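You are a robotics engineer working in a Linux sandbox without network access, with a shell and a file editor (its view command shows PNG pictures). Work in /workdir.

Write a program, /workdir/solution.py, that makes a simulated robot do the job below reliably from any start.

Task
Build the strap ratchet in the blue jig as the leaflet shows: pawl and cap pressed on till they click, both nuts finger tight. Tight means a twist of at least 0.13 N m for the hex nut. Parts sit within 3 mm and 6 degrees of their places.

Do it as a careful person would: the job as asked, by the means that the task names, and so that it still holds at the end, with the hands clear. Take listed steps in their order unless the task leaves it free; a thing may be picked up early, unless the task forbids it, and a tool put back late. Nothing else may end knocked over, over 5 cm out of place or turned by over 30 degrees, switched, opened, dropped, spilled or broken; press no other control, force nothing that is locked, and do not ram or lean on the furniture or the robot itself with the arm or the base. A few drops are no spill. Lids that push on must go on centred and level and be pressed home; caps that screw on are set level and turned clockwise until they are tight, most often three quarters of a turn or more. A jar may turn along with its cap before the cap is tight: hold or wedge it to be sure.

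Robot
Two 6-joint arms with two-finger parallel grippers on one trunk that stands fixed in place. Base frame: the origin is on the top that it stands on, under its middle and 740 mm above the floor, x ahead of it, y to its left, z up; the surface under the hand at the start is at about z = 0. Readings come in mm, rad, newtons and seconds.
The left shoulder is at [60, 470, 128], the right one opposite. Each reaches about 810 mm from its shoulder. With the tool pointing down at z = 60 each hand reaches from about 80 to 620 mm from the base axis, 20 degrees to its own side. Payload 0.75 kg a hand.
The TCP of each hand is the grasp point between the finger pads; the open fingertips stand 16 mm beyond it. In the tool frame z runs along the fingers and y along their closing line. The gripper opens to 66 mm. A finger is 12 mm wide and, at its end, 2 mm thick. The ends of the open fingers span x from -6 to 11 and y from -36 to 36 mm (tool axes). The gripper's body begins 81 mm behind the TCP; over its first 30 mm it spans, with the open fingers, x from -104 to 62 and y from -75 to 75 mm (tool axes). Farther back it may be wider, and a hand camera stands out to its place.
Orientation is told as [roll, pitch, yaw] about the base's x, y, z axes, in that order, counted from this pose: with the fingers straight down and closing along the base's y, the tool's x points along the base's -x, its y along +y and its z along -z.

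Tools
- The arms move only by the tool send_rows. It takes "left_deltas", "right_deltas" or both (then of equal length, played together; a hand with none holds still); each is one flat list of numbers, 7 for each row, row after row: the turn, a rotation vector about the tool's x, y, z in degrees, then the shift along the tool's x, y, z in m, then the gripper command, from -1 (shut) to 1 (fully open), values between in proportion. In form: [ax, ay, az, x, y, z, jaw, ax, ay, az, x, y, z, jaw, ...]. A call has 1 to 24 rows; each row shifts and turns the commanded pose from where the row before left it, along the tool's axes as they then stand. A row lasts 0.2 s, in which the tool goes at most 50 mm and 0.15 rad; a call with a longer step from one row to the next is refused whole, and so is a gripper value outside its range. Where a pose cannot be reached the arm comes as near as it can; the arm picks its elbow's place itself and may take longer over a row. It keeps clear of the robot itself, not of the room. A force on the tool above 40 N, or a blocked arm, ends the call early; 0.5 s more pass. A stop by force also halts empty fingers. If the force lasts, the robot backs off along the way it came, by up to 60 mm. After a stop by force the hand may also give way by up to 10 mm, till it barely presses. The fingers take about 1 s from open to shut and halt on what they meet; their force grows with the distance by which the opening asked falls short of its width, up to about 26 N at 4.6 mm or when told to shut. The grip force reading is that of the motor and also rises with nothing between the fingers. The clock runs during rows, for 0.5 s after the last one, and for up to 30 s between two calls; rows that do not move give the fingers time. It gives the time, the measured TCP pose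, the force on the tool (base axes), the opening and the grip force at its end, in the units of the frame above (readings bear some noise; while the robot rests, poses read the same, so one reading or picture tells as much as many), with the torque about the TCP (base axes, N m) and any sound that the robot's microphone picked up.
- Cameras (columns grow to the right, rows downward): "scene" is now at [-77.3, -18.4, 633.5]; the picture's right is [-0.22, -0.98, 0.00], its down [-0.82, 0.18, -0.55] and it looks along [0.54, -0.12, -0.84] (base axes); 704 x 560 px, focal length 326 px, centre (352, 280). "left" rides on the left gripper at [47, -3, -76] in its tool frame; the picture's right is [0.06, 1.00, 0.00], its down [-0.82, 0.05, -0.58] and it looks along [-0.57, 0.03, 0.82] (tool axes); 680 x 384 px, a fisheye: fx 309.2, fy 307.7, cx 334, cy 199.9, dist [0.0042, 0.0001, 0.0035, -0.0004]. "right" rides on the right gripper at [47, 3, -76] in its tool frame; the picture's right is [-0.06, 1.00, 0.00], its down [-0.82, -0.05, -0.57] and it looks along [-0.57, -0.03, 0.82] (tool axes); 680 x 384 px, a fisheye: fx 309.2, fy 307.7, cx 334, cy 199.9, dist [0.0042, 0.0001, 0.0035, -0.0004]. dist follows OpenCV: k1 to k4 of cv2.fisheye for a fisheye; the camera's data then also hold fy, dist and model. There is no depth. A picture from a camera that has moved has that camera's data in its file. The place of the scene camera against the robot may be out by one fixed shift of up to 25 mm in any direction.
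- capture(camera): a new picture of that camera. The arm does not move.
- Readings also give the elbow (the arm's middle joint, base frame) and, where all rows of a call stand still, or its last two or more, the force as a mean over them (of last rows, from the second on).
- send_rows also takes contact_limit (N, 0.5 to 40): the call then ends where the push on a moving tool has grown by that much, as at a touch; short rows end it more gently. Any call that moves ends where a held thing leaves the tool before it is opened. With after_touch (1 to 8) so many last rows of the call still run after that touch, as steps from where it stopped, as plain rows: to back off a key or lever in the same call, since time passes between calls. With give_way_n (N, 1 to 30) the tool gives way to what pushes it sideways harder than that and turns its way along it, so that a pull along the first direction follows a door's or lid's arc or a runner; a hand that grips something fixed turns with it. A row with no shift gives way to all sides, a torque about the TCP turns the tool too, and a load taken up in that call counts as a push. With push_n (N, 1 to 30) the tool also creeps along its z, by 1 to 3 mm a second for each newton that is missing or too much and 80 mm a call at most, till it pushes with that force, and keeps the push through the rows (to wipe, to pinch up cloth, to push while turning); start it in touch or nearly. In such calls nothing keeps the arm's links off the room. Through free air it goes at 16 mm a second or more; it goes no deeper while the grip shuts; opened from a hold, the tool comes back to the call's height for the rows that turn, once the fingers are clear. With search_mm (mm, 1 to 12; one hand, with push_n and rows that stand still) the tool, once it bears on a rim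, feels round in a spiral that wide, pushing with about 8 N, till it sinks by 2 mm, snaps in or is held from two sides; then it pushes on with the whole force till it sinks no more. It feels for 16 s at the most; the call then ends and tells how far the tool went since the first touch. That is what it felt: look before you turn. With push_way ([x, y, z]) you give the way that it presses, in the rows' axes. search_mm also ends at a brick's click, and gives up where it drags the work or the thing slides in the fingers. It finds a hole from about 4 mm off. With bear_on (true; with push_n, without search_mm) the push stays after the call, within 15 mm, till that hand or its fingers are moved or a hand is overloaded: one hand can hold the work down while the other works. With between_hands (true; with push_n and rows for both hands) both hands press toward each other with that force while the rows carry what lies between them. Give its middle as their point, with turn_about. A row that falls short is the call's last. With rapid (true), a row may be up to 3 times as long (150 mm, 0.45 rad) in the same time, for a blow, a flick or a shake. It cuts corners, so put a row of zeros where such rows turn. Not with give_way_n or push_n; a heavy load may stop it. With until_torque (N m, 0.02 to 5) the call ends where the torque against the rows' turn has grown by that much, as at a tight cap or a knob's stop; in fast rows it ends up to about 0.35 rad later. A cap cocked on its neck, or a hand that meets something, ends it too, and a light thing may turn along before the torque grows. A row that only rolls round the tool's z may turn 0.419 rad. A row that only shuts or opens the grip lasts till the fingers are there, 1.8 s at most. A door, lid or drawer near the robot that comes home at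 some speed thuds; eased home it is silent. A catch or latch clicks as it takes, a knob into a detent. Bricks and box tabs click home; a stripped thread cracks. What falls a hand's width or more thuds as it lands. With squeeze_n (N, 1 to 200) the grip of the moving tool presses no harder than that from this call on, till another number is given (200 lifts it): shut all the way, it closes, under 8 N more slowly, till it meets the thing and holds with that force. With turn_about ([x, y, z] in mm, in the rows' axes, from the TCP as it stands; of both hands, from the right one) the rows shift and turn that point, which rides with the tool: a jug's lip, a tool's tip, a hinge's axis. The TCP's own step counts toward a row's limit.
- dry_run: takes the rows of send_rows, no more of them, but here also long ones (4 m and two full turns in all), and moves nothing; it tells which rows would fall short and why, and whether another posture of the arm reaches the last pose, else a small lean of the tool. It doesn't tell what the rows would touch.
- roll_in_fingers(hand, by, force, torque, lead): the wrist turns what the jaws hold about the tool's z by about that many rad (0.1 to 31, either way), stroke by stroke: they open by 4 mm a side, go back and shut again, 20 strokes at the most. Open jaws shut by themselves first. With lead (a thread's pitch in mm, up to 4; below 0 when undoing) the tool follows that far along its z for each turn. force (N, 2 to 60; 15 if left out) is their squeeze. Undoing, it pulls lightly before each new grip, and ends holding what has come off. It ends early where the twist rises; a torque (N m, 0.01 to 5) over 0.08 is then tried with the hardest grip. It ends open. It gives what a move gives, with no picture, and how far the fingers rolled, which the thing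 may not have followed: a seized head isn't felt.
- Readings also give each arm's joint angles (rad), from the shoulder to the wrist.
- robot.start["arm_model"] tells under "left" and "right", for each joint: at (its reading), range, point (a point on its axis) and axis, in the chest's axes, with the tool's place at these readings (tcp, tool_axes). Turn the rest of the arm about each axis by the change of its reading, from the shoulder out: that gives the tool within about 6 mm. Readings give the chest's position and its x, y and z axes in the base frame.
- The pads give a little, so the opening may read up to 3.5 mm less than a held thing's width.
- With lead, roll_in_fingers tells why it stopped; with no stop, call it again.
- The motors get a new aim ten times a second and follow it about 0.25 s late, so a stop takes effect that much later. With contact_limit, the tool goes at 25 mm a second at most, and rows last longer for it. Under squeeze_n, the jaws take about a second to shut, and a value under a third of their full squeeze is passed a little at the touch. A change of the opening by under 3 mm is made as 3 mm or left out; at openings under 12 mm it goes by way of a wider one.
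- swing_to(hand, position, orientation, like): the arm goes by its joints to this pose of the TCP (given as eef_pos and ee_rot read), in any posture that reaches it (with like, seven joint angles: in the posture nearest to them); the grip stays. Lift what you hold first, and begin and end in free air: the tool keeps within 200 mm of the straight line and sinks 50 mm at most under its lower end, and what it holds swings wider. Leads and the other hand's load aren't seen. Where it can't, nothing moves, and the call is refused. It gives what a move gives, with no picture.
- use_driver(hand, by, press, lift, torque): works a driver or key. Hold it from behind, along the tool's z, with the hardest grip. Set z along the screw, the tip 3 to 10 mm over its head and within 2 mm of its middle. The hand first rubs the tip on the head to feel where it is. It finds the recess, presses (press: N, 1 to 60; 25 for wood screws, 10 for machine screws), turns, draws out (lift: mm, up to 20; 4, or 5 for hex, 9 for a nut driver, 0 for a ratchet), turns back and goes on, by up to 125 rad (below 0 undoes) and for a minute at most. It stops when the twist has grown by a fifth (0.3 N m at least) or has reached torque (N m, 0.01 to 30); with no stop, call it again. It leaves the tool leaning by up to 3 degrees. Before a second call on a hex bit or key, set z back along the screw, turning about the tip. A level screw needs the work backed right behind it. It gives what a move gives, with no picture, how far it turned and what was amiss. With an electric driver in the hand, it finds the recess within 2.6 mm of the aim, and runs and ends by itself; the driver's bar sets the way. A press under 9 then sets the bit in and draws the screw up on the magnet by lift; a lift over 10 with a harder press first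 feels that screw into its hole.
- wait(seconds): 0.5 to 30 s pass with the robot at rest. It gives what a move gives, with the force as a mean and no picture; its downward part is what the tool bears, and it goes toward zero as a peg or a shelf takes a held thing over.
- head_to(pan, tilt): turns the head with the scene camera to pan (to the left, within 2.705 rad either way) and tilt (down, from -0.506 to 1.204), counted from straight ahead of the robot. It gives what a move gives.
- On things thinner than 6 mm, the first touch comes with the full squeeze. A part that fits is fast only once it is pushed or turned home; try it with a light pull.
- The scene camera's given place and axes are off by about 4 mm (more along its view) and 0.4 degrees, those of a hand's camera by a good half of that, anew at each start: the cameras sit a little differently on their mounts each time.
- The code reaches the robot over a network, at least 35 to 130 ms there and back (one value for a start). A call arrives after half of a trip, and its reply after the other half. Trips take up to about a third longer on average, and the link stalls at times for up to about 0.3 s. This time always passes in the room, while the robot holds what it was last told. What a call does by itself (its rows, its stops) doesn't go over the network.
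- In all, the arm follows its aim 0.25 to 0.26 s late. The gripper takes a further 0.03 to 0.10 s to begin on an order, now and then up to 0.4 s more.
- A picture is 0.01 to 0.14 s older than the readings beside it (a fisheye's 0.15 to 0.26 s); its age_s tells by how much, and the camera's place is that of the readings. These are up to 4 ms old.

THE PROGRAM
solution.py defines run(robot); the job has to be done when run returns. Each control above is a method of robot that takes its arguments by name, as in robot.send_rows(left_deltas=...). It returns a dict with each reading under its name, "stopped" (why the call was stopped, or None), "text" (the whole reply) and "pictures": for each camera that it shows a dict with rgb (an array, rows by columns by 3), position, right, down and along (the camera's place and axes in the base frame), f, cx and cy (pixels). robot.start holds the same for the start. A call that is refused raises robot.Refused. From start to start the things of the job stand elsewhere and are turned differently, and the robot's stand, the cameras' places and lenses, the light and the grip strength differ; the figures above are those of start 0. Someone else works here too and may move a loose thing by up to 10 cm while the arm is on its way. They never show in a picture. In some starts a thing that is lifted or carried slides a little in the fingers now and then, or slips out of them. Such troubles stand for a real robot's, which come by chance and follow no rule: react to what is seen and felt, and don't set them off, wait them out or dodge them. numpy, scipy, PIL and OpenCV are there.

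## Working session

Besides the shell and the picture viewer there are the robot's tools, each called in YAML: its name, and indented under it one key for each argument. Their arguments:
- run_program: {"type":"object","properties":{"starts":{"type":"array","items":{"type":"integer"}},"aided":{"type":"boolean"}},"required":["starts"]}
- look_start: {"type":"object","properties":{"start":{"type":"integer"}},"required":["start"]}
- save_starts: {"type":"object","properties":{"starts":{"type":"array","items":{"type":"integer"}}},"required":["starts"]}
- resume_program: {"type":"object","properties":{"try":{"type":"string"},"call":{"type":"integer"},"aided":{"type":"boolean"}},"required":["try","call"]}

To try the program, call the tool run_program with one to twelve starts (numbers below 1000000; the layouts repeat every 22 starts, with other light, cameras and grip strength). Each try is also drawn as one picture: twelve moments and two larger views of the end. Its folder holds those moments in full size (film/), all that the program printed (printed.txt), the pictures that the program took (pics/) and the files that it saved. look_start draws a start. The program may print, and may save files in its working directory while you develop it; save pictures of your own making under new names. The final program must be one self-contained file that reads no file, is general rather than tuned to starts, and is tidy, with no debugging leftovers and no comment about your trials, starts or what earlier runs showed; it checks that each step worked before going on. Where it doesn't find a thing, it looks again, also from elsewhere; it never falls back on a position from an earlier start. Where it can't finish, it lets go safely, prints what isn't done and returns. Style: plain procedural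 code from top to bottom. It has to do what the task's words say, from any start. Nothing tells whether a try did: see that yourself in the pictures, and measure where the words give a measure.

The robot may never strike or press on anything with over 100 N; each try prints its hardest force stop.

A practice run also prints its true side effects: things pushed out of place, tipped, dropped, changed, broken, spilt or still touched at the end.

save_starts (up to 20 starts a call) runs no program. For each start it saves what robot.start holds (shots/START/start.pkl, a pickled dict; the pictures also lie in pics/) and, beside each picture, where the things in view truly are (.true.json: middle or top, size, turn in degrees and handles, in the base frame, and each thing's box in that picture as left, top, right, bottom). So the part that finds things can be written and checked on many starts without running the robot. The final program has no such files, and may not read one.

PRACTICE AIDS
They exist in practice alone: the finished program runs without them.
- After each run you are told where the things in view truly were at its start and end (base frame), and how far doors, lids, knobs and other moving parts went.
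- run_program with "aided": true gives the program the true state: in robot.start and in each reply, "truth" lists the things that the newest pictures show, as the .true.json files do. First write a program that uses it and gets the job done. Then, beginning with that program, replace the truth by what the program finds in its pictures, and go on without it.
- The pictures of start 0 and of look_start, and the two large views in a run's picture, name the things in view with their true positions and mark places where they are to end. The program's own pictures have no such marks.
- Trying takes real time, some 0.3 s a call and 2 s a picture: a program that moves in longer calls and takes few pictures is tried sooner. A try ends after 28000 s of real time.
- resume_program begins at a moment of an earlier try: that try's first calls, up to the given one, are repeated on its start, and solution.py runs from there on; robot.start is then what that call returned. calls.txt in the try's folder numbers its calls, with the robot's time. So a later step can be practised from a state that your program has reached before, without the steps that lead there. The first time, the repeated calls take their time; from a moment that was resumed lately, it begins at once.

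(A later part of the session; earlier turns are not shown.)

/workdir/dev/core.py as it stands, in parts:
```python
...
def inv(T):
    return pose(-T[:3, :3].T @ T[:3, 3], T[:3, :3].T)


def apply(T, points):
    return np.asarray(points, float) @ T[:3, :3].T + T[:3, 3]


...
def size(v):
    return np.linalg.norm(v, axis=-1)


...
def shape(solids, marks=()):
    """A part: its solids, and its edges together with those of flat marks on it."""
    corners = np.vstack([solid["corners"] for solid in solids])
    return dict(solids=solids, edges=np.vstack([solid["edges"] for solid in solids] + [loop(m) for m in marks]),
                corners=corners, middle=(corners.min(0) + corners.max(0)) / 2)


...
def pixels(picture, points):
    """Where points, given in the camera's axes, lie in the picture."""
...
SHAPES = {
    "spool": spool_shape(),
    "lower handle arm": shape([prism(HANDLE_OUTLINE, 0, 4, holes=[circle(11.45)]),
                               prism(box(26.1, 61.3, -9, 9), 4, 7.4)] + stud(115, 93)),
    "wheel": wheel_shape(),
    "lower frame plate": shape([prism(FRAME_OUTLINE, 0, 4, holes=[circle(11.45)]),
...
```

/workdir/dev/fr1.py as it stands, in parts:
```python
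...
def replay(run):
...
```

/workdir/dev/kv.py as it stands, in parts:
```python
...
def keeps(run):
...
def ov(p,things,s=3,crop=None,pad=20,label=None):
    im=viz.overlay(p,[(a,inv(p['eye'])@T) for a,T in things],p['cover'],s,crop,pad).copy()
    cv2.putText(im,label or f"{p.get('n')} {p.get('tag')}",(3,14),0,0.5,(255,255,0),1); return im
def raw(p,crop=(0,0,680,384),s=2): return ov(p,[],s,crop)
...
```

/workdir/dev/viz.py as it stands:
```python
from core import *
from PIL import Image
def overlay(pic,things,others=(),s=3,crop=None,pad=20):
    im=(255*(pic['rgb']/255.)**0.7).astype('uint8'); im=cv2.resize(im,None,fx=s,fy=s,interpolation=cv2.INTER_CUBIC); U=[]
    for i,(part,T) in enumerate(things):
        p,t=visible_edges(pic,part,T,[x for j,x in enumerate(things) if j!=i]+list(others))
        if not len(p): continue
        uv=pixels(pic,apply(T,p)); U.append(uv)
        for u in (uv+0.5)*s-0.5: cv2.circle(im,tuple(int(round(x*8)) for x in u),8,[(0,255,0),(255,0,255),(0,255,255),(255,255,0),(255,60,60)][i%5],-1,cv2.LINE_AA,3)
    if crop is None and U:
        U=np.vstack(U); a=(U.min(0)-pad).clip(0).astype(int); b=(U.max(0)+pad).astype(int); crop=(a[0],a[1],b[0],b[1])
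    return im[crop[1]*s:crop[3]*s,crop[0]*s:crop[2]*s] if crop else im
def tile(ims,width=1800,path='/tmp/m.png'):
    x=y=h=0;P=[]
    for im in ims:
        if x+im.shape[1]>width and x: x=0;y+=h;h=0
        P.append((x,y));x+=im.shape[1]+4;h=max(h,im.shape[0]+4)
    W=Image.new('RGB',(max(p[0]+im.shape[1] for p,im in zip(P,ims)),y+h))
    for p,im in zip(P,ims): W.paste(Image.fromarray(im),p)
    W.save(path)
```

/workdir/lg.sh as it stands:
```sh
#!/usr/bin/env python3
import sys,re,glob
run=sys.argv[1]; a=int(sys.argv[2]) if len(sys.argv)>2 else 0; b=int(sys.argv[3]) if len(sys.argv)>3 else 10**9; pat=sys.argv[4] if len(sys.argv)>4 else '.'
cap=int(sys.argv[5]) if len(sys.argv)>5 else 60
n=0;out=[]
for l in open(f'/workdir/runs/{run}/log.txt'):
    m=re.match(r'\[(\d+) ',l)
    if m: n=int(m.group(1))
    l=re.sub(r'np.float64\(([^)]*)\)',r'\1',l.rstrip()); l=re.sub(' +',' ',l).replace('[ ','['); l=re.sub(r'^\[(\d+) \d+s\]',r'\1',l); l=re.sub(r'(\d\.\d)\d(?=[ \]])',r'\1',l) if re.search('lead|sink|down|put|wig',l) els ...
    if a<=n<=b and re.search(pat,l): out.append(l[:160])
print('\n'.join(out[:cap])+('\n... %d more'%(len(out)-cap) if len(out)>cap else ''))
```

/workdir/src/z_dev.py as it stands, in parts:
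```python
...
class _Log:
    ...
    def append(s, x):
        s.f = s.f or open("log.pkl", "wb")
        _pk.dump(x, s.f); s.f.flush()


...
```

run_program:
  starts: [22,30,32,37,24,25,29,33]

```text
start 22: the program ran to its end; ended at 2333 s after 1418 calls; force stops 0; side effects: none; picture: runs/041_start22/film.png
truly, at the start (base frame, mm): slotted spool middle [380.0, -170.0, 49.0], turned -60.0 degrees; lower handle arm middle [314.0, 179.0, 67.0], turned -99.0 degrees; toothed wheel middle [273.0, -335.0, 23.0], turned -77.0 degrees; lower frame plate middle [239.0, 185.0, 59.0], turned -99.0 degrees; spacer sleeve middle [12.0, -147.0, 27.0], turned -35.0 degrees; handle grip middle [441.0, -263.0, 14.0], turned 101.0 degrees; upper frame plate middle [165.0, 196.0, 28.0], turned -99.0 degrees; toothed wheel middle [296.0, -432.0, 23.0], turned -77.0 degrees; upper handle arm middle [92.0, 213.0, 23.0], turned -99.0 degrees; locking pawl middle [130.0, -181.0, 7.0], turned 145.0 degrees; spool cap middle [291.0, -500.0, 16.0], turned 32.0 degrees; hex nut middle [343.0, -43.0, 6.0], turned 50.0 degrees; hex nut middle [340.0, -87.0, 6.0], turned -139.0 degrees; leaflet middle [519.0, -18.0, 133.0], turned -88.0 degrees; plate rest middle [205.0, 193.0, 11.0], turned -99.0 degrees; ratchet parts board middle [287.0, -393.0, 14.0], turned -77.0 degrees
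truly, at the end (base frame, mm): slotted spool middle [250.0, -100.0, 65.0], turned -142.0 degrees; lower handle arm middle [250.0, -154.0, 72.0], turned -89.0 degrees; toothed wheel middle [320.0, -58.0, 9.0], turned -120.0 degrees; lower frame plate middle [239.0, 185.0, 59.0], turned -99.0 degrees; spacer sleeve middle [12.0, -147.0, 27.0], turned -35.0 degrees; handle grip middle [441.0, -263.0, 14.0], turned 101.0 degrees; upper frame plate middle [165.0, 196.0, 28.0], turned -99.0 degrees; toothed wheel middle [128.0, -28.0, 2.0], turned 119.0 degrees; upper handle arm middle [92.0, 213.0, 23.0], turned -99.0 degrees; locking pawl middle [130.0, -181.0, 7.0], turned 145.0 degrees; spool cap middle [291.0, -500.0, 16.0], turned 32.0 degrees; hex nut middle [346.0, -46.0, 6.0], turned 48.0 degrees; hex nut middle [340.0, -88.0, 6.0], turned -139.0 degrees; ratchet parts board middle [287.0, -393.0, 14.0], turned -77.0 degrees
-0.3]
[1413 2321s]    sink [ 3.9  -0.23  6.31 -0.51 -0.7   0.2 ] pull [ 2.  -2.  -4.3]
[1418 2333s] end wall 2912 cpu 116 rss 208

start 30: the program ran to its end; ended at 1297 s after 732 calls; force stops 0; side effects: none; picture: runs/041_start30/film.png
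truly, at the start (base frame, mm): slotted spool middle [249.0, -157.0, 49.0], turned -173.0 degrees; lower handle arm middle [400.0, 207.0, 67.0], turned -94.0 degrees; toothed wheel middle [374.0, -372.0, 23.0], turned -79.0 degrees; lower frame plate middle [325.0, 207.0, 59.0], turned -94.0 degrees; spacer sleeve middle [220.0, -86.0, 27.0], turned -81.0 degrees; handle grip middle [445.0, -569.0, 14.0], turned 14.0 degrees; upper frame plate middle [250.0, 213.0, 28.0], turned -94.0 degrees; toothed wheel middle [393.0, -470.0, 23.0], turned -79.0 degrees; upper handle arm middle [176.0, 224.0, 23.0], turned -94.0 degrees; locking pawl middle [42.0, -273.0, 7.0], turned -12.0 degrees; spool cap middle [458.0, -145.0, 7.0], turned 40.0 degrees; hex nut middle [472.0, -73.0, 6.0], turned -64.0 degrees; hex nut middle [247.0, -341.0, 11.0], turned -133.0 degrees; ratchet parts board middle [385.0, -431.0, 14.0], turned -79.0 degrees; plate rest middle [290.0, 213.0, 11.0], turned -94.0 degrees; leaflet middle [632.0, -63.0, 133.0], turned -87.0 degrees
truly, at the end (base frame, mm): slotted spool middle [350.0, -100.0, 65.0], turned -88.0 degrees; lower handle arm middle [349.0, -154.0, 72.0], turned -91.0 degrees; lower frame plate middle [350.0, -52.0, 72.0], turned -91.0 degrees; spacer sleeve middle [352.0, 1.0, 65.0], turned -99.0 degrees; handle grip middle [349.0, -215.0, 65.0], turned -137.0 degrees; upper frame plate middle [350.0, -52.0, 99.0], turned -91.0 degrees; toothed wheel middle [349.0, -99.0, 98.0], turned -90.0 degrees; upper handle arm middle [349.0, -155.0, 102.0], turned -91.0 degrees; locking pawl middle [352.0, -55.0, 103.0], turned -92.0 degrees; spool cap middle [350.0, -100.0, 112.0], turned 73.0 degrees; hex nut middle [349.0, -214.0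, 110.0], turned -118.0 degrees; hex nut middle [351.0, 1.0, 102.0], turned -164.0 degrees; ratchet parts board middle [385.0, -431.0, 14.0], turned -79.0 degrees; plate rest middle [290.0, 213.0, 11.0], turned -94.0 degrees
ction 0.03 [0.   0.33 0.36] w 18.2
[725 1282s] checkpoint built13
The ratchet is built.
[732 1297s] end wall 1541 cpu 118 rss 261

start 32: the program ran to its end; ended at 625 s after 345 calls; force stops 0; side effects: rt grip is still touched; picture: runs/041_start32/film.png
truly, at the start (base frame, mm): slotted spool middle [149.0, -45.0, 49.0], turned 53.0 degrees; lower handle arm middle [361.0, 281.0, 67.0], turned -76.0 degrees; toothed wheel middle [300.0, -290.0, 23.0], turned -90.0 degrees; lower frame plate middle [289.0, 258.0, 59.0], turned -76.0 degrees; spacer sleeve middle [122.0, -348.0, 27.0], turned 5.0 degrees; handle grip middle [367.0, -191.0, 14.0], turned 2.0 degrees; upper frame plate middle [217.0, 240.0, 28.0], turned -76.0 degrees; toothed wheel middle [300.0, -390.0, 23.0], turned -90.0 degrees; upper handle arm middle [142.0, 228.0, 23.0], turned -76.0 degrees; locking pawl middle [346.0, -517.0, 7.0], turned -118.0 degrees; spool cap middle [545.0, -395.0, 7.0], turned -24.0 degrees; hex nut middle [430.0, -81.0, 6.0], turned 160.0 degrees; hex nut middle [135.0, -136.0, 6.0], turned 29.0 degrees; ratchet parts board middle [300.0, -350.0, 14.0], turned -90.0 degrees; plate rest middle [255.0, 252.0, 11.0], turned -76.0 degrees; leaflet middle [591.0, -139.0, 133.0], turned -96.0 degrees
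truly, at the end (base frame, mm): slotted spool middle [300.0, -50.0, 65.0], turned 90.0 degrees; lower handle arm middle [301.0, -105.0, 72.0], turned -90.0 degrees; toothed wheel middle [301.0, -50.0, 32.0], turned -90.0 degrees; lower frame plate middle [300.0, -4.0, 72.0], turned -90.0 degrees; spacer sleeve middle [122.0, -348.0, 27.0], turned 5.0 degrees; handle grip middle [282.0, -579.0, 252.0], turned -145.0 degrees; upper frame plate middle [217.0, 240.0, 28.0], turned -76.0 degrees; toothed wheel middle [300.0, -390.0, 23.0], turned -90.0 degrees; upper handle arm middle [142.0, 228.0, 23.0], turned -76.0 degrees; locking pawl middle [346.0, -517.0, 7.0], turned -118.0 degrees; spool cap middle [545.0, -395.0, 7.0], turned -24.0 degrees; hex nut middle [430.0, -81.0, 6.0], turned 160.0 degrees; hex nut middle [135.0, -136.0, 6.0], turned 29.0 degrees; ratchet parts board middle [300.0, -350.0, 14.0], turned -90.0 degrees; plate rest middle [255.0, 252.0, 11.0], turned -76.0 degrees
 mm and 0.0 rad)')]
The right hand may not be clear: the right arm was stopped on its way.
[345 625s] end wall 624 cpu 81 rss 227

start 37: the program ran to its end; ended at 1232 s after 746 calls; force stops 0; side effects: none; picture: runs/041_start37/film.png
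truly, at the start (base frame, mm): slotted spool middle [60.0, -293.0, 49.0], turned -33.0 degrees; lower handle arm middle [366.0, 273.0, 67.0], turned -89.0 degrees; toothed wheel middle [292.0, -335.0, 23.0], turned -80.0 degrees; lower frame plate middle [291.0, 266.0, 59.0], turned -89.0 degrees; spacer sleeve middle [396.0, -32.0, 27.0], turned -131.0 degrees; handle grip middle [93.0, -137.0, 35.0], turned -28.0 degrees; upper frame plate middle [216.0, 265.0, 28.0], turned -89.0 degrees; toothed wheel middle [310.0, -433.0, 23.0], turned -80.0 degrees; upper handle arm middle [141.0, 269.0, 23.0], turned -89.0 degrees; locking pawl middle [413.0, -254.0, 5.0], turned -13.0 degrees; spool cap middle [131.0, -18.0, 7.0], turned 161.0 degrees; hex nut middle [271.0, -238.0, 6.0], turned 129.0 degrees; hex nut middle [22.0, -174.0, 6.0], turned -160.0 degrees; leaflet middle [569.0, 45.0, 133.0], turned -89.0 degrees; plate rest middle [256.0, 269.0, 11.0], turned -89.0 degrees; ratchet parts board middle [303.0, -394.0, 14.0], turned -80.0 degrees
truly, at the end (base frame, mm): slotted spool middle [299.0, -50.0, 65.0], turned -88.0 degrees; lower handle arm middle [300.0, -105.0, 72.0], turned -90.0 degrees; toothed wheel middle [300.0, -50.0, 32.0], turned -90.0 degrees; lower frame plate middle [300.0, -3.0, 72.0], turned -91.0 degrees; spacer sleeve middle [301.0, 51.0, 65.0], turned -161.0 degrees; handle grip middle [300.0, -165.0, 65.0], turned -32.0 degrees; upper frame plate middle [300.0, -3.0, 99.0], turned -91.0 degrees; toothed wheel middle [299.0, -50.0, 98.0], turned 89.0 degrees; upper handle arm middle [300.0, -105.0, 102.0], turned -90.0 degrees; locking pawl middle [302.0, -6.0, 103.0], turned -90.0 degrees; spool cap middle [299.0, -50.0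, 112.0], turned 150.0 degrees; hex nut middle [300.0, -165.0, 110.0], turned 180.0 degrees; hex nut middle [301.0, 50.0, 102.0], turned -165.0 degrees; ratchet parts board middle [303.0, -394.0, 14.0], turned -80.0 degrees; plate rest middle [256.0, 269.0, 11.0], turned -89.0 degrees
iction 0.05 [0.   0.27 0.33] w 18.1
[739 1217s] checkpoint built13
The ratchet is built.
[746 1232s] end wall 1503 cpu 86 rss 209

start 24: the program ran to its end; ended at 1165 s after 704 calls; force stops 0; side effects: none; picture: runs/041_start24/film.png
truly, at the start (base frame, mm): slotted spool middle [531.0, -182.0, 49.0], turned -80.0 degrees; lower handle arm middle [467.0, 323.0, 67.0], turned -98.0 degrees; toothed wheel middle [334.0, -175.0, 23.0], turned -89.0 degrees; lower frame plate middle [392.0, 327.0, 59.0], turned -98.0 degrees; spacer sleeve middle [271.0, 34.0, 27.0], turned -17.0 degrees; handle grip middle [498.0, -108.0, 35.0], turned -63.0 degrees; upper frame plate middle [318.0, 337.0, 28.0], turned -98.0 degrees; toothed wheel middle [335.0, -275.0, 23.0], turned -89.0 degrees; upper handle arm middle [244.0, 353.0, 23.0], turned -98.0 degrees; locking pawl middle [447.0, -86.0, 7.0], turned -97.0 degrees; spool cap middle [383.0, -419.0, 7.0], turned -157.0 degrees; hex nut middle [195.0, -24.0, 6.0], turned -135.0 degrees; hex nut middle [513.0, -270.0, 6.0], turned -78.0 degrees; ratchet parts board middle [335.0, -235.0, 14.0], turned -89.0 degrees; plate rest middle [358.0, 335.0, 11.0], turned -98.0 degrees; leaflet middle [645.0, 117.0, 133.0], turned -93.0 degrees
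truly, at the end (base frame, mm): slotted spool middle [350.0, 50.0, 65.0], turned -86.0 degrees; lower handle arm middle [350.0, -5.0, 72.0], turned -90.0 degrees; toothed wheel middle [349.0, 51.0, 32.0], turned -89.0 degrees; lower frame plate middle [350.0, 97.0, 72.0], turned -91.0 degrees; spacer sleeve middle [352.0, 150.0, 65.0], turned -90.0 degrees; handle grip middle [350.0, -64.0, 65.0], turned -42.0 degrees; upper frame plate middle [350.0, 97.0, 99.0], turned -91.0 degrees; toothed wheel middle [349.0, 50.0, 98.0], turned -89.0 degrees; upper handle arm middle [349.0, -5.0, 102.0], turned -90.0 degrees; locking pawl middle [351.0, 94.0, 103.0], turned -95.0 degrees; spool cap middle [350.0, 50.0, 112.0], turned -112.0 degrees; hex nut middle [350.0, -65.0, 110.0], turned -165.0 degrees; hex nut middle [351.0, 150.0, 102.0], turned -29.0 degrees; plate rest middle [358.0, 335.0, 11.0], turned -98.0 degrees; ratchet parts board middle [335.0, -235.0, 14.0], turned -89.0 degrees
iction 0.03 [0.   0.35 0.45] w 18.2
[698 1152s] checkpoint built13
The ratchet is built.
[704 1165s] end wall 1435 cpu 78 rss 209

start 25: the program ran to its end; ended at 1839 s after 1170 calls; force stops 0; side effects: none; picture: runs/041_start25/film.png
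truly, at the start (base frame, mm): slotted spool middle [130.0, 1.0, 49.0], turned -146.0 degrees; lower handle arm middle [425.0, 333.0, 67.0], turned -104.0 degrees; toothed wheel middle [370.0, -101.0, 23.0], turned -79.0 degrees; lower frame plate middle [351.0, 345.0, 59.0], turned -104.0 degrees; spacer sleeve middle [411.0, 1.0, 27.0], turned -45.0 degrees; handle grip middle [136.0, -180.0, 35.0], turned -111.0 degrees; upper frame plate middle [278.0, 363.0, 28.0], turned -104.0 degrees; toothed wheel middle [389.0, -199.0, 23.0], turned -79.0 degrees; upper handle arm middle [206.0, 387.0, 23.0], turned -104.0 degrees; locking pawl middle [230.0, 101.0, 7.0], turned 165.0 degrees; spool cap middle [195.0, -39.0, 7.0], turned -63.0 degrees; hex nut middle [486.0, 100.0, 6.0], turned 62.0 degrees; hex nut middle [295.0, -395.0, 6.0], turned 9.0 degrees; ratchet parts board middle [381.0, -160.0, 14.0], turned -79.0 degrees; plate rest middle [317.0, 357.0, 11.0], turned -104.0 degrees; leaflet middle [663.0, 12.0, 133.0], turned -90.0 degrees
truly, at the end (base frame, mm): slotted spool middle [350.0, 99.0, 65.0], turned -92.0 degrees; lower handle arm middle [351.0, 44.0, 72.0], turned -90.0 degrees; toothed wheel middle [351.0, 100.0, 32.0], turned -90.0 degrees; lower frame plate middle [351.0, 146.0, 72.0], turned -90.0 degrees; spacer sleeve middle [351.0, 200.0, 65.0], turned -157.0 degrees; handle grip middle [352.0, -16.0, 65.0], turned -127.0 degrees; upper frame plate middle [351.0, 146.0, 99.0], turned -90.0 degrees; toothed wheel middle [351.0, 100.0, 98.0], turned -90.0 degrees; upper handle arm middle [206.0, 387.0, 23.0], turned -104.0 degrees; locking pawl middle [230.0, 101.0, 7.0], turned 165.0 degrees; spool cap middle [195.0, -39.0, 7.0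], turned -63.0 degrees; hex nut middle [486.0, 100.0, 6.0], turned 62.0 degrees; hex nut middle [295.0, -395.0, 6.0], turned 9.0 degrees; plate rest middle [317.0, 357.0, 11.0], turned -104.0 degrees
ndle arm does not get into its place. Not done: upper handle arm, cap, pawl, nut, nut.
[1170 1839s] end wall 1587 cpu 216 rss 213

start 29: the program ran to its end; ended at 723 s after 502 calls; force stops 0; side effects: none; picture: runs/041_start29/film.png
truly, at the start (base frame, mm): slotted spool middle [379.0, -348.0, 49.0], turned -51.0 degrees; lower handle arm middle [436.0, 339.0, 67.0], turned -96.0 degrees; toothed wheel middle [350.0, -140.0, 23.0], turned -90.0 degrees; lower frame plate middle [361.0, 342.0, 59.0], turned -96.0 degrees; spacer sleeve middle [292.0, -216.0, 36.0], turned 14.0 degrees; handle grip middle [541.0, -184.0, 35.0], turned -110.0 degrees; upper frame plate middle [286.0, 350.0, 28.0], turned -96.0 degrees; toothed wheel middle [350.0, -240.0, 23.0], turned -90.0 degrees; upper handle arm middle [212.0, 364.0, 23.0], turned -96.0 degrees; locking pawl middle [266.0, 115.0, 7.0], turned -139.0 degrees; spool cap middle [246.0, 18.0, 7.0], turned 1.0 degrees; hex nut middle [271.0, -32.0, 6.0], turned 115.0 degrees; hex nut middle [146.0, -206.0, 6.0], turned 70.0 degrees; plate rest middle [326.0, 349.0, 11.0], turned -96.0 degrees; leaflet middle [617.0, 171.0, 133.0], turned -86.0 degrees; ratchet parts board middle [350.0, -200.0, 14.0], turned -90.0 degrees
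truly, at the end (base frame, mm): slotted spool middle [350.0, 99.0, 65.0], turned 145.0 degrees; lower handle arm middle [350.0, 44.0, 72.0], turned -90.0 degrees; toothed wheel middle [350.0, -140.0, 23.0], turned -90.0 degrees; lower frame plate middle [361.0, 342.0, 59.0], turned -96.0 degrees; spacer sleeve middle [292.0, -216.0, 36.0], turned 14.0 degrees; handle grip middle [541.0, -184.0, 35.0], turned -110.0 degrees; upper frame plate middle [286.0, 350.0, 28.0], turned -96.0 degrees; toothed wheel middle [102.0, -118.0, 2.0], turned -59.0 degrees; upper handle arm middle [212.0, 364.0, 23.0], turned -96.0 degrees; locking pawl middle [266.0, 115.0, 7.0], turned -139.0 degrees; spool cap middle [246.0, 18.0, 7.0], turned 1.0 degrees; hex nut middle [271.0, -32.0, 6.0], turned 115.0 degrees; hex nut middle [146.0, -206.0, 6.0], turned 70.0 degrees; plate rest middle [326.0, 349.0, 11.0], turned -96.0 degrees
rame plate, grip, sleeve, upper frame plate, wheel, upper handle arm, cap, pawl, nut, nut.
[502 723s] end wall 645 cpu 66 rss 209

start 33: the program ran to its end; ended at 1336 s after 724 calls; force stops 0; side effects: none; picture: runs/041_start33/film.png
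truly, at the start (base frame, mm): slotted spool middle [96.0, -335.0, 49.0], turned -24.0 degrees; lower handle arm middle [423.0, 243.0, 67.0], turned -98.0 degrees; toothed wheel middle [350.0, -240.0, 23.0], turned -90.0 degrees; lower frame plate middle [348.0, 248.0, 59.0], turned -98.0 degrees; spacer sleeve middle [474.0, -124.0, 27.0], turned -12.0 degrees; handle grip middle [462.0, -45.0, 35.0], turned -13.0 degrees; upper frame plate middle [273.0, 258.0, 28.0], turned -98.0 degrees; toothed wheel middle [350.0, -340.0, 23.0], turned -90.0 degrees; upper handle arm middle [200.0, 274.0, 23.0], turned -98.0 degrees; locking pawl middle [581.0, -283.0, 7.0], turned 178.0 degrees; spool cap middle [231.0, -458.0, 7.0], turned -127.0 degrees; hex nut middle [89.0, -131.0, 6.0], turned 4.0 degrees; hex nut middle [369.0, -470.0, 6.0], turned 159.0 degrees; ratchet parts board middle [350.0, -300.0, 14.0], turned -90.0 degrees; plate rest middle [313.0, 255.0, 11.0], turned -98.0 degrees; leaflet middle [646.0, 54.0, 133.0], turned -96.0 degrees
truly, at the end (base frame, mm): slotted spool middle [350.0, 0.0, 65.0], turned 93.0 degrees; lower handle arm middle [351.0, -54.0, 72.0], turned -90.0 degrees; toothed wheel middle [350.0, 1.0, 32.0], turned -89.0 degrees; lower frame plate middle [351.0, 48.0, 72.0], turned -91.0 degrees; spacer sleeve middle [351.0, 102.0, 65.0], turned 5.0 degrees; handle grip middle [351.0, -113.0, 65.0], turned -11.0 degrees; upper frame plate middle [350.0, 48.0, 99.0], turned -91.0 degrees; toothed wheel middle [350.0, 1.0, 98.0], turned -91.0 degrees; upper handle arm middle [350.0, -55.0, 102.0], turned -90.0 degrees; locking pawl middle [285.0, 42.0, 7.0], turned -91.0 degrees; spool cap middle [350.0, 0.0, 112.0], turned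 132.0 degrees; hex nut middle [89.0, -131.0, 6.0], turned 4.0 degrees; hex nut middle [369.0, -470.0, 6.0], turned 159.0 degrees; ratchet parts board middle [350.0, -300.0, 14.0], turned -90.0 degrees; plate rest middle [313.0, 255.0, 11.0], turned -98.0 degrees
nto its place

Stopped: the pawl does not get into its place. Not done: pawl, nut, nut.
[724 1336s] end wall 1522 cpu 208 rss 217
```

```bash
cd /workdir
./lg.sh 041_start29 100 330 '=====|TROUBLE|put|built |MISP|!!|wiggle|checkpoint built' 50
```

```text
123 ===== spool stops 0 right from [380. -348. 49.] tilt 0 lean 30 turn 150 to [346. 100. 16.] [1.12 0.95 0.87 -0.05 0.8 0.09]
147 put 0 [-0.4 4.8 1.2 13.6 0.7 5.9] pull [3.9 -4.5 -3.9]
158 put 1 [17.8 -1.8 16.0 27.3 -2.2 6.4 ] pull [0.6 0.8 -4.7]
168 put 2 [17.8 -7.5 16.7 3.2 8.8 4.8] pull [-1. 1.1 -8.2]
177 wiggle [-1.1 -0.4 9.6 4. 6.0 0.3] pull [5.9 -1.8 -2.2]
179 wiggle [-0.7 2.1 7.6 4.3 6.3 -0.0] pull [3.5 -1.4 -1. ]
181 put 3 [-0.6 0.4 6.8 4.7 12.4 -1.6] pull [3.5 -1.3 -3. ]
193 wiggle [-1.4 1.3 4.5 3.6 6.6 -0.1] pull [1.6 0.5 -3.6]
197 put 4 [-0.8 0.3 6.1 8.3 11.2 -2.8] pull [-4.1 -12.5 -15.1]
207 wiggle [-2.5 0.5 6.1 4.6 8.1 0.0] pull [1.5 -5.4 -5.3]
211 put 5 [1.6 -0.4 14.7 7.7 16.1 -47.4 ] pull [-2.5 -15.7 -21. ]
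211 TROUBLE the spool does not go onto its seat
226 ===== spool stops 0 left from [125. -36. 54.] tilt 0 lean -0 turn 0 to [346. 100. 16.] [-0.92 0.68 1.27 0. 1.19 0.65]
232 ===== spool stops 0 left from [124. -35. 48.] tilt 0 lean -0 turn -165 to [346. 100. 16.] [-0.92 0.68 1.27 -0. 1.19 0.39]
252 wiggle [-1.2 -1.3 2.8 0.4 -0.8 -0.3] pull [1.6 -0.8 4.3]
256 put 0 [0.0 0.1 2.7 1.8 -1.5 -1.9] pull [1.9 -1.3 -3.7]
261 built spool [0.7 0.7 0.69 0.71] [0.03 0.32 0.4 0.44 -0.02 -1.44]
261 checkpoint built1
261 ===== lower handle arm stops 0 left from [433. 340. 68.] tilt 0 lean 20 turn 75 to [346. 100. 26.] [-1.13 0.85 1. 0.3 1.08 -0.98]
286 put 0 [0.7 0.4 0.3 0.3 0.1 0.0] pull [0.3 -0.8 -1.9]
291 built lower handle arm [0.93 0.93 0.93 0.93] [0.84 0.17 0.34 0.45 -0.1 0.24]
291 checkpoint built2
292 ===== wheel stops 1 right from [347. -240. 22.] tilt 0 lean -0 turn -64 to [125. -35. 0.] [1.42 0.66 1.46 0. 1.03 0.45]
321 ===== wheel stops 0 left from [127. -33. 2.] tilt 0 lean -0 turn -167 to [346. 100. 30.] [-0.92 0.69 1.28 0. 1.17 0.43]
```

```bash
cd /workdir && ./lg.sh 041_start22 100 420 '=====|TROUBLE|put|built |MISP|!!|checkpoint built' 50
```

```text
117 ===== spool stops 0 right from [379. -172. 47.] tilt 0 lean -0 turn -45 to [247. -102. 15.] [1.1 0.52 1.54 0. 1.09 0.31]
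141 put 0 [0.1 -0.5 1.8 -0.2 0.8 -0.7] pull [1.8 -0.7 -4. ]
146 built spool [0.68 0.71 0.71 0.73] [-0.08 0.66 0.68 0.16 0.09 -2.51]
146 checkpoint built1
147 ===== lower handle arm stops 1 left from [312. 178. 68.] tilt 0 lean -0 turn 105 to [98. -83. 0.] [-1.37 0.68 1.35 0. 1.11 2.03]
170 ===== lower handle arm stops 0 right from [126. -37. 44.] tilt 0 lean -0 turn 90 to [247. -102. 25.] [0.92 0.23 1.94 0. 0.97 0.92]
197 put 0 [-1.1 0.6 0.0 0.8 -0.1 0.6] pull [1. 1.4 0.2]
202 built lower handle arm [0.96 0.96 0.95 0.95] [-1.27 0.42 0.24 0.21 -0.06 0.76]
202 checkpoint built2
202 ===== wheel stops 0 right from [271. -335. 24.] tilt 0 lean -0 turn -13 to [247. -102. 29.] [1.1 0.54 1.56 -0. 1.05 -0.25]
224 put 0 [1.6 0.0 84.3 0.3 -0.5 0.8] pull [-0.4 0.5 -2.8]
235 put 1 [0.5 -0.0 84.3 0.2 -0.1 0.2] pull [-1.2 -0.2 -2.6]
247 put 2 [-0.9 0.0 84.6 0.9 -0.1 0.3] pull [-2. 0.1 -2.7]
259 put 3 [0.7 -0.9 85.0 0.7 0.6 -0.0] pull [-0.7 -0.8 -2.8]
270 put 4 [1.9 -0.0 84.3 0.4 -0.2 -0.0] pull [-0.5 -0.6 -2.4]
281 put 5 [-0.8 -0.6 85.0 0.5 0.3 -0.0] pull [-0.9 -0.1 -2.7]
281 TROUBLE the wheel does not go onto its seat
298 ===== wheel stops 0 right from [125. -34. 11.] tilt 0 lean -0 turn -13 to [247. -102. 29.] [1.1 0.53 1.55 0. 1.06 -0.25]
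324 put 0 [0.9 -0.1 85.1 0.8 0.2 0.9] pull [-0.1 -0.4 -2.8]
335 put 1 [1.6 -0.3 85. 0.7 1.4 0.3] pull [-0.9 0.1 -2.7]
345 put 2 [0.7 0.2 85.4 0.4 0.3 -0.2 ] pull [-0. -1. -2.7]
356 put 3 [1.2 -1.3 85.1 0.1 0.2 0.0] pull [0.7 -1.8 -2.9]
370 put 4 [2.0 0.0 85. 0.3 1.0 0.1] pull [-0.4 -1.1 -3. ]
381 put 5 [0.2 -0.6 84.7 -0.0 0.1 0.0] pull [1.6 -1.1 -2. ]
381 TROUBLE the wheel does not go onto its seat
399 ===== wheel stops 0 right from [124. -33. 7.] tilt 0 lean -0 turn -13 to [247. -102. 29.] [1.1 0.53 1.55 0. 1.06 -0.25]
```

```bash
cd /workdir && ./lg.sh 041_start22 110 147 'seen|held f|built' 20;  ./lg.sh 041_start29 120 262 'seen|held f|built' 30; cat > dev/sp.py <<'EOF'
from kv import *
ims=[]
for run in sys.argv[1:]:
    for p in keeps(run):
        if p.get('name')=='spool' and p['n']<300:
            c=apply(p['T'],[0,0,92.]); u=pixels(p,apply(inv(p['eye']),c)).astype(int); r=int(9000/size(c-p['eye'][:3,3]))//2+10
            crop=(max(u[0]-r,0),max(u[1]-r,0),u[0]+r,min(u[1]+r,384))
            if crop[3]-crop[1]<10 or crop[2]-crop[0]<10: continue
            a=np.vstack([ov(p,[(SHAPES['spool'],p['T'])],3,crop),raw(p,crop,3)]); ims.append(cv2.resize(a,None,fx=220/a.shape[1],fy=220/a.shape[1],interpolation=cv2.INTER_AREA))
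viz.tile(ims,1800)
EOF
cd dev; python3 sp.py 041_start22 041_start29
```

```text
115 sweep 30 unseen 222 missing ['grip'] lower h 0.98 lower f 0.77 upper f 0.88 upper h 0.99 wheel 0.94 wheel 0.92 spool 0.92 sleeve 0.82 pawl 0.99 cap 0.93 nut
119 seen spool found 0.91 tilt 0 [2.01 1.58 0.18 0. -0. -0.95]
124 held found 0.85 [0.06 0.13 -0.56 -0.2 -0.29 0.31] w 21.2 rounds 0
126 held found 0.92 [0.69 0.26 -1.91 1.2 -0.86 -43.71] w 21.2 rounds 2
128 held found 0.88 [-0.09 -0.03 0.56 0.03 -0.1 0.15] w 21.2 rounds 0
141 held found 0.89 [0.01 -0.03 -0.26 -0.1 -0.47 0.4 ] w 21.2 rounds 0
146 built spool [0.68 0.71 0.71 0.73] [-0.08 0.66 0.68 0.16 0.09 -2.51]
146 checkpoint built1
121 sweep 32 unseen 171 missing ['lower frame plate'] lower h 1.05 upper f 0.83 upper h 1.00 wheel 0.95 wheel 0.92 spool 0.92 grip 0.98 sleeve 0.96 pawl 0.99 ca
127 seen spool found 1.00 tilt 0 [-0.28 1.62 0.57 -0. 0. 2.26]
132 held found 0.88 [0.46 2.01 -1.16 -24.43 -0.63 -41.22] w 21.3 rounds 1
135 held found 0.88 [0.09 -0.02 -0.41 -0.16 0.13 -0.44] w 21.3 rounds 0
137 held found 0.88 [0.15 0.86 -0.24 -6.3 0.48 -10.78] w 21.3 rounds 2
147 held found 0.84 [-1.42 0.88 4.5 -2.17 -12.92 -4.4 ] w 21.3 rounds 2
158 held found 0.79 [3.99 -0.44 -5.79 0.49 -27.02 -6.7 ] w 21.3 rounds 3
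168 held found 0.85 [0.86 0.52 -7.27 1.09 2.23 -4.62] w 21.3 rounds 2
181 held found 0.87 [1.59 -0.4 1.23 -0.33 2.24 1.75] w 21.3 rounds 0
197 held found 0.88 [-1.07 0.28 -1.2 -1.22 -2.55 1.15] w 21.3 rounds 0
211 held found 0.75 [0.95 -1.86 -0.87 -9.74 -4.98 45.7 ] w 22.5 rounds 2
218 held found 0.76 [-1.19 -1.27 1.44 1.52 2.76 -0.87] w 21.3 rounds 1
231 seen spool found 0.92 tilt 0 [-1.74 0.77 -6.76 -0. -0. 166.45]
234 seen spool found 0.90 tilt 0 [-0.22 0.03 -0.01 -0. -0. -0.19]
239 held found 0.72 [0.21 0.14 -0.09 -0.4 -0.26 1.32] w 21.3 rounds 0
241 held found 0.86 [0.27 0.84 -2.68 -0.85 -0.03 53.47] w 21.3 rounds 2
243 held found 0.89 [0.08 -0.06 -0.27 0.06 0.09 -0.1 ] w 21.3 rounds 0
256 held found 0.92 [0.23 0.09 0.27 -0.35 1.64 1.6 ] w 21.3 rounds 0
261 built spool [0.7 0.7 0.69 0.71] [0.03 0.32 0.4 0.44 -0.02 -1.44]
261 checkpoint built1
```

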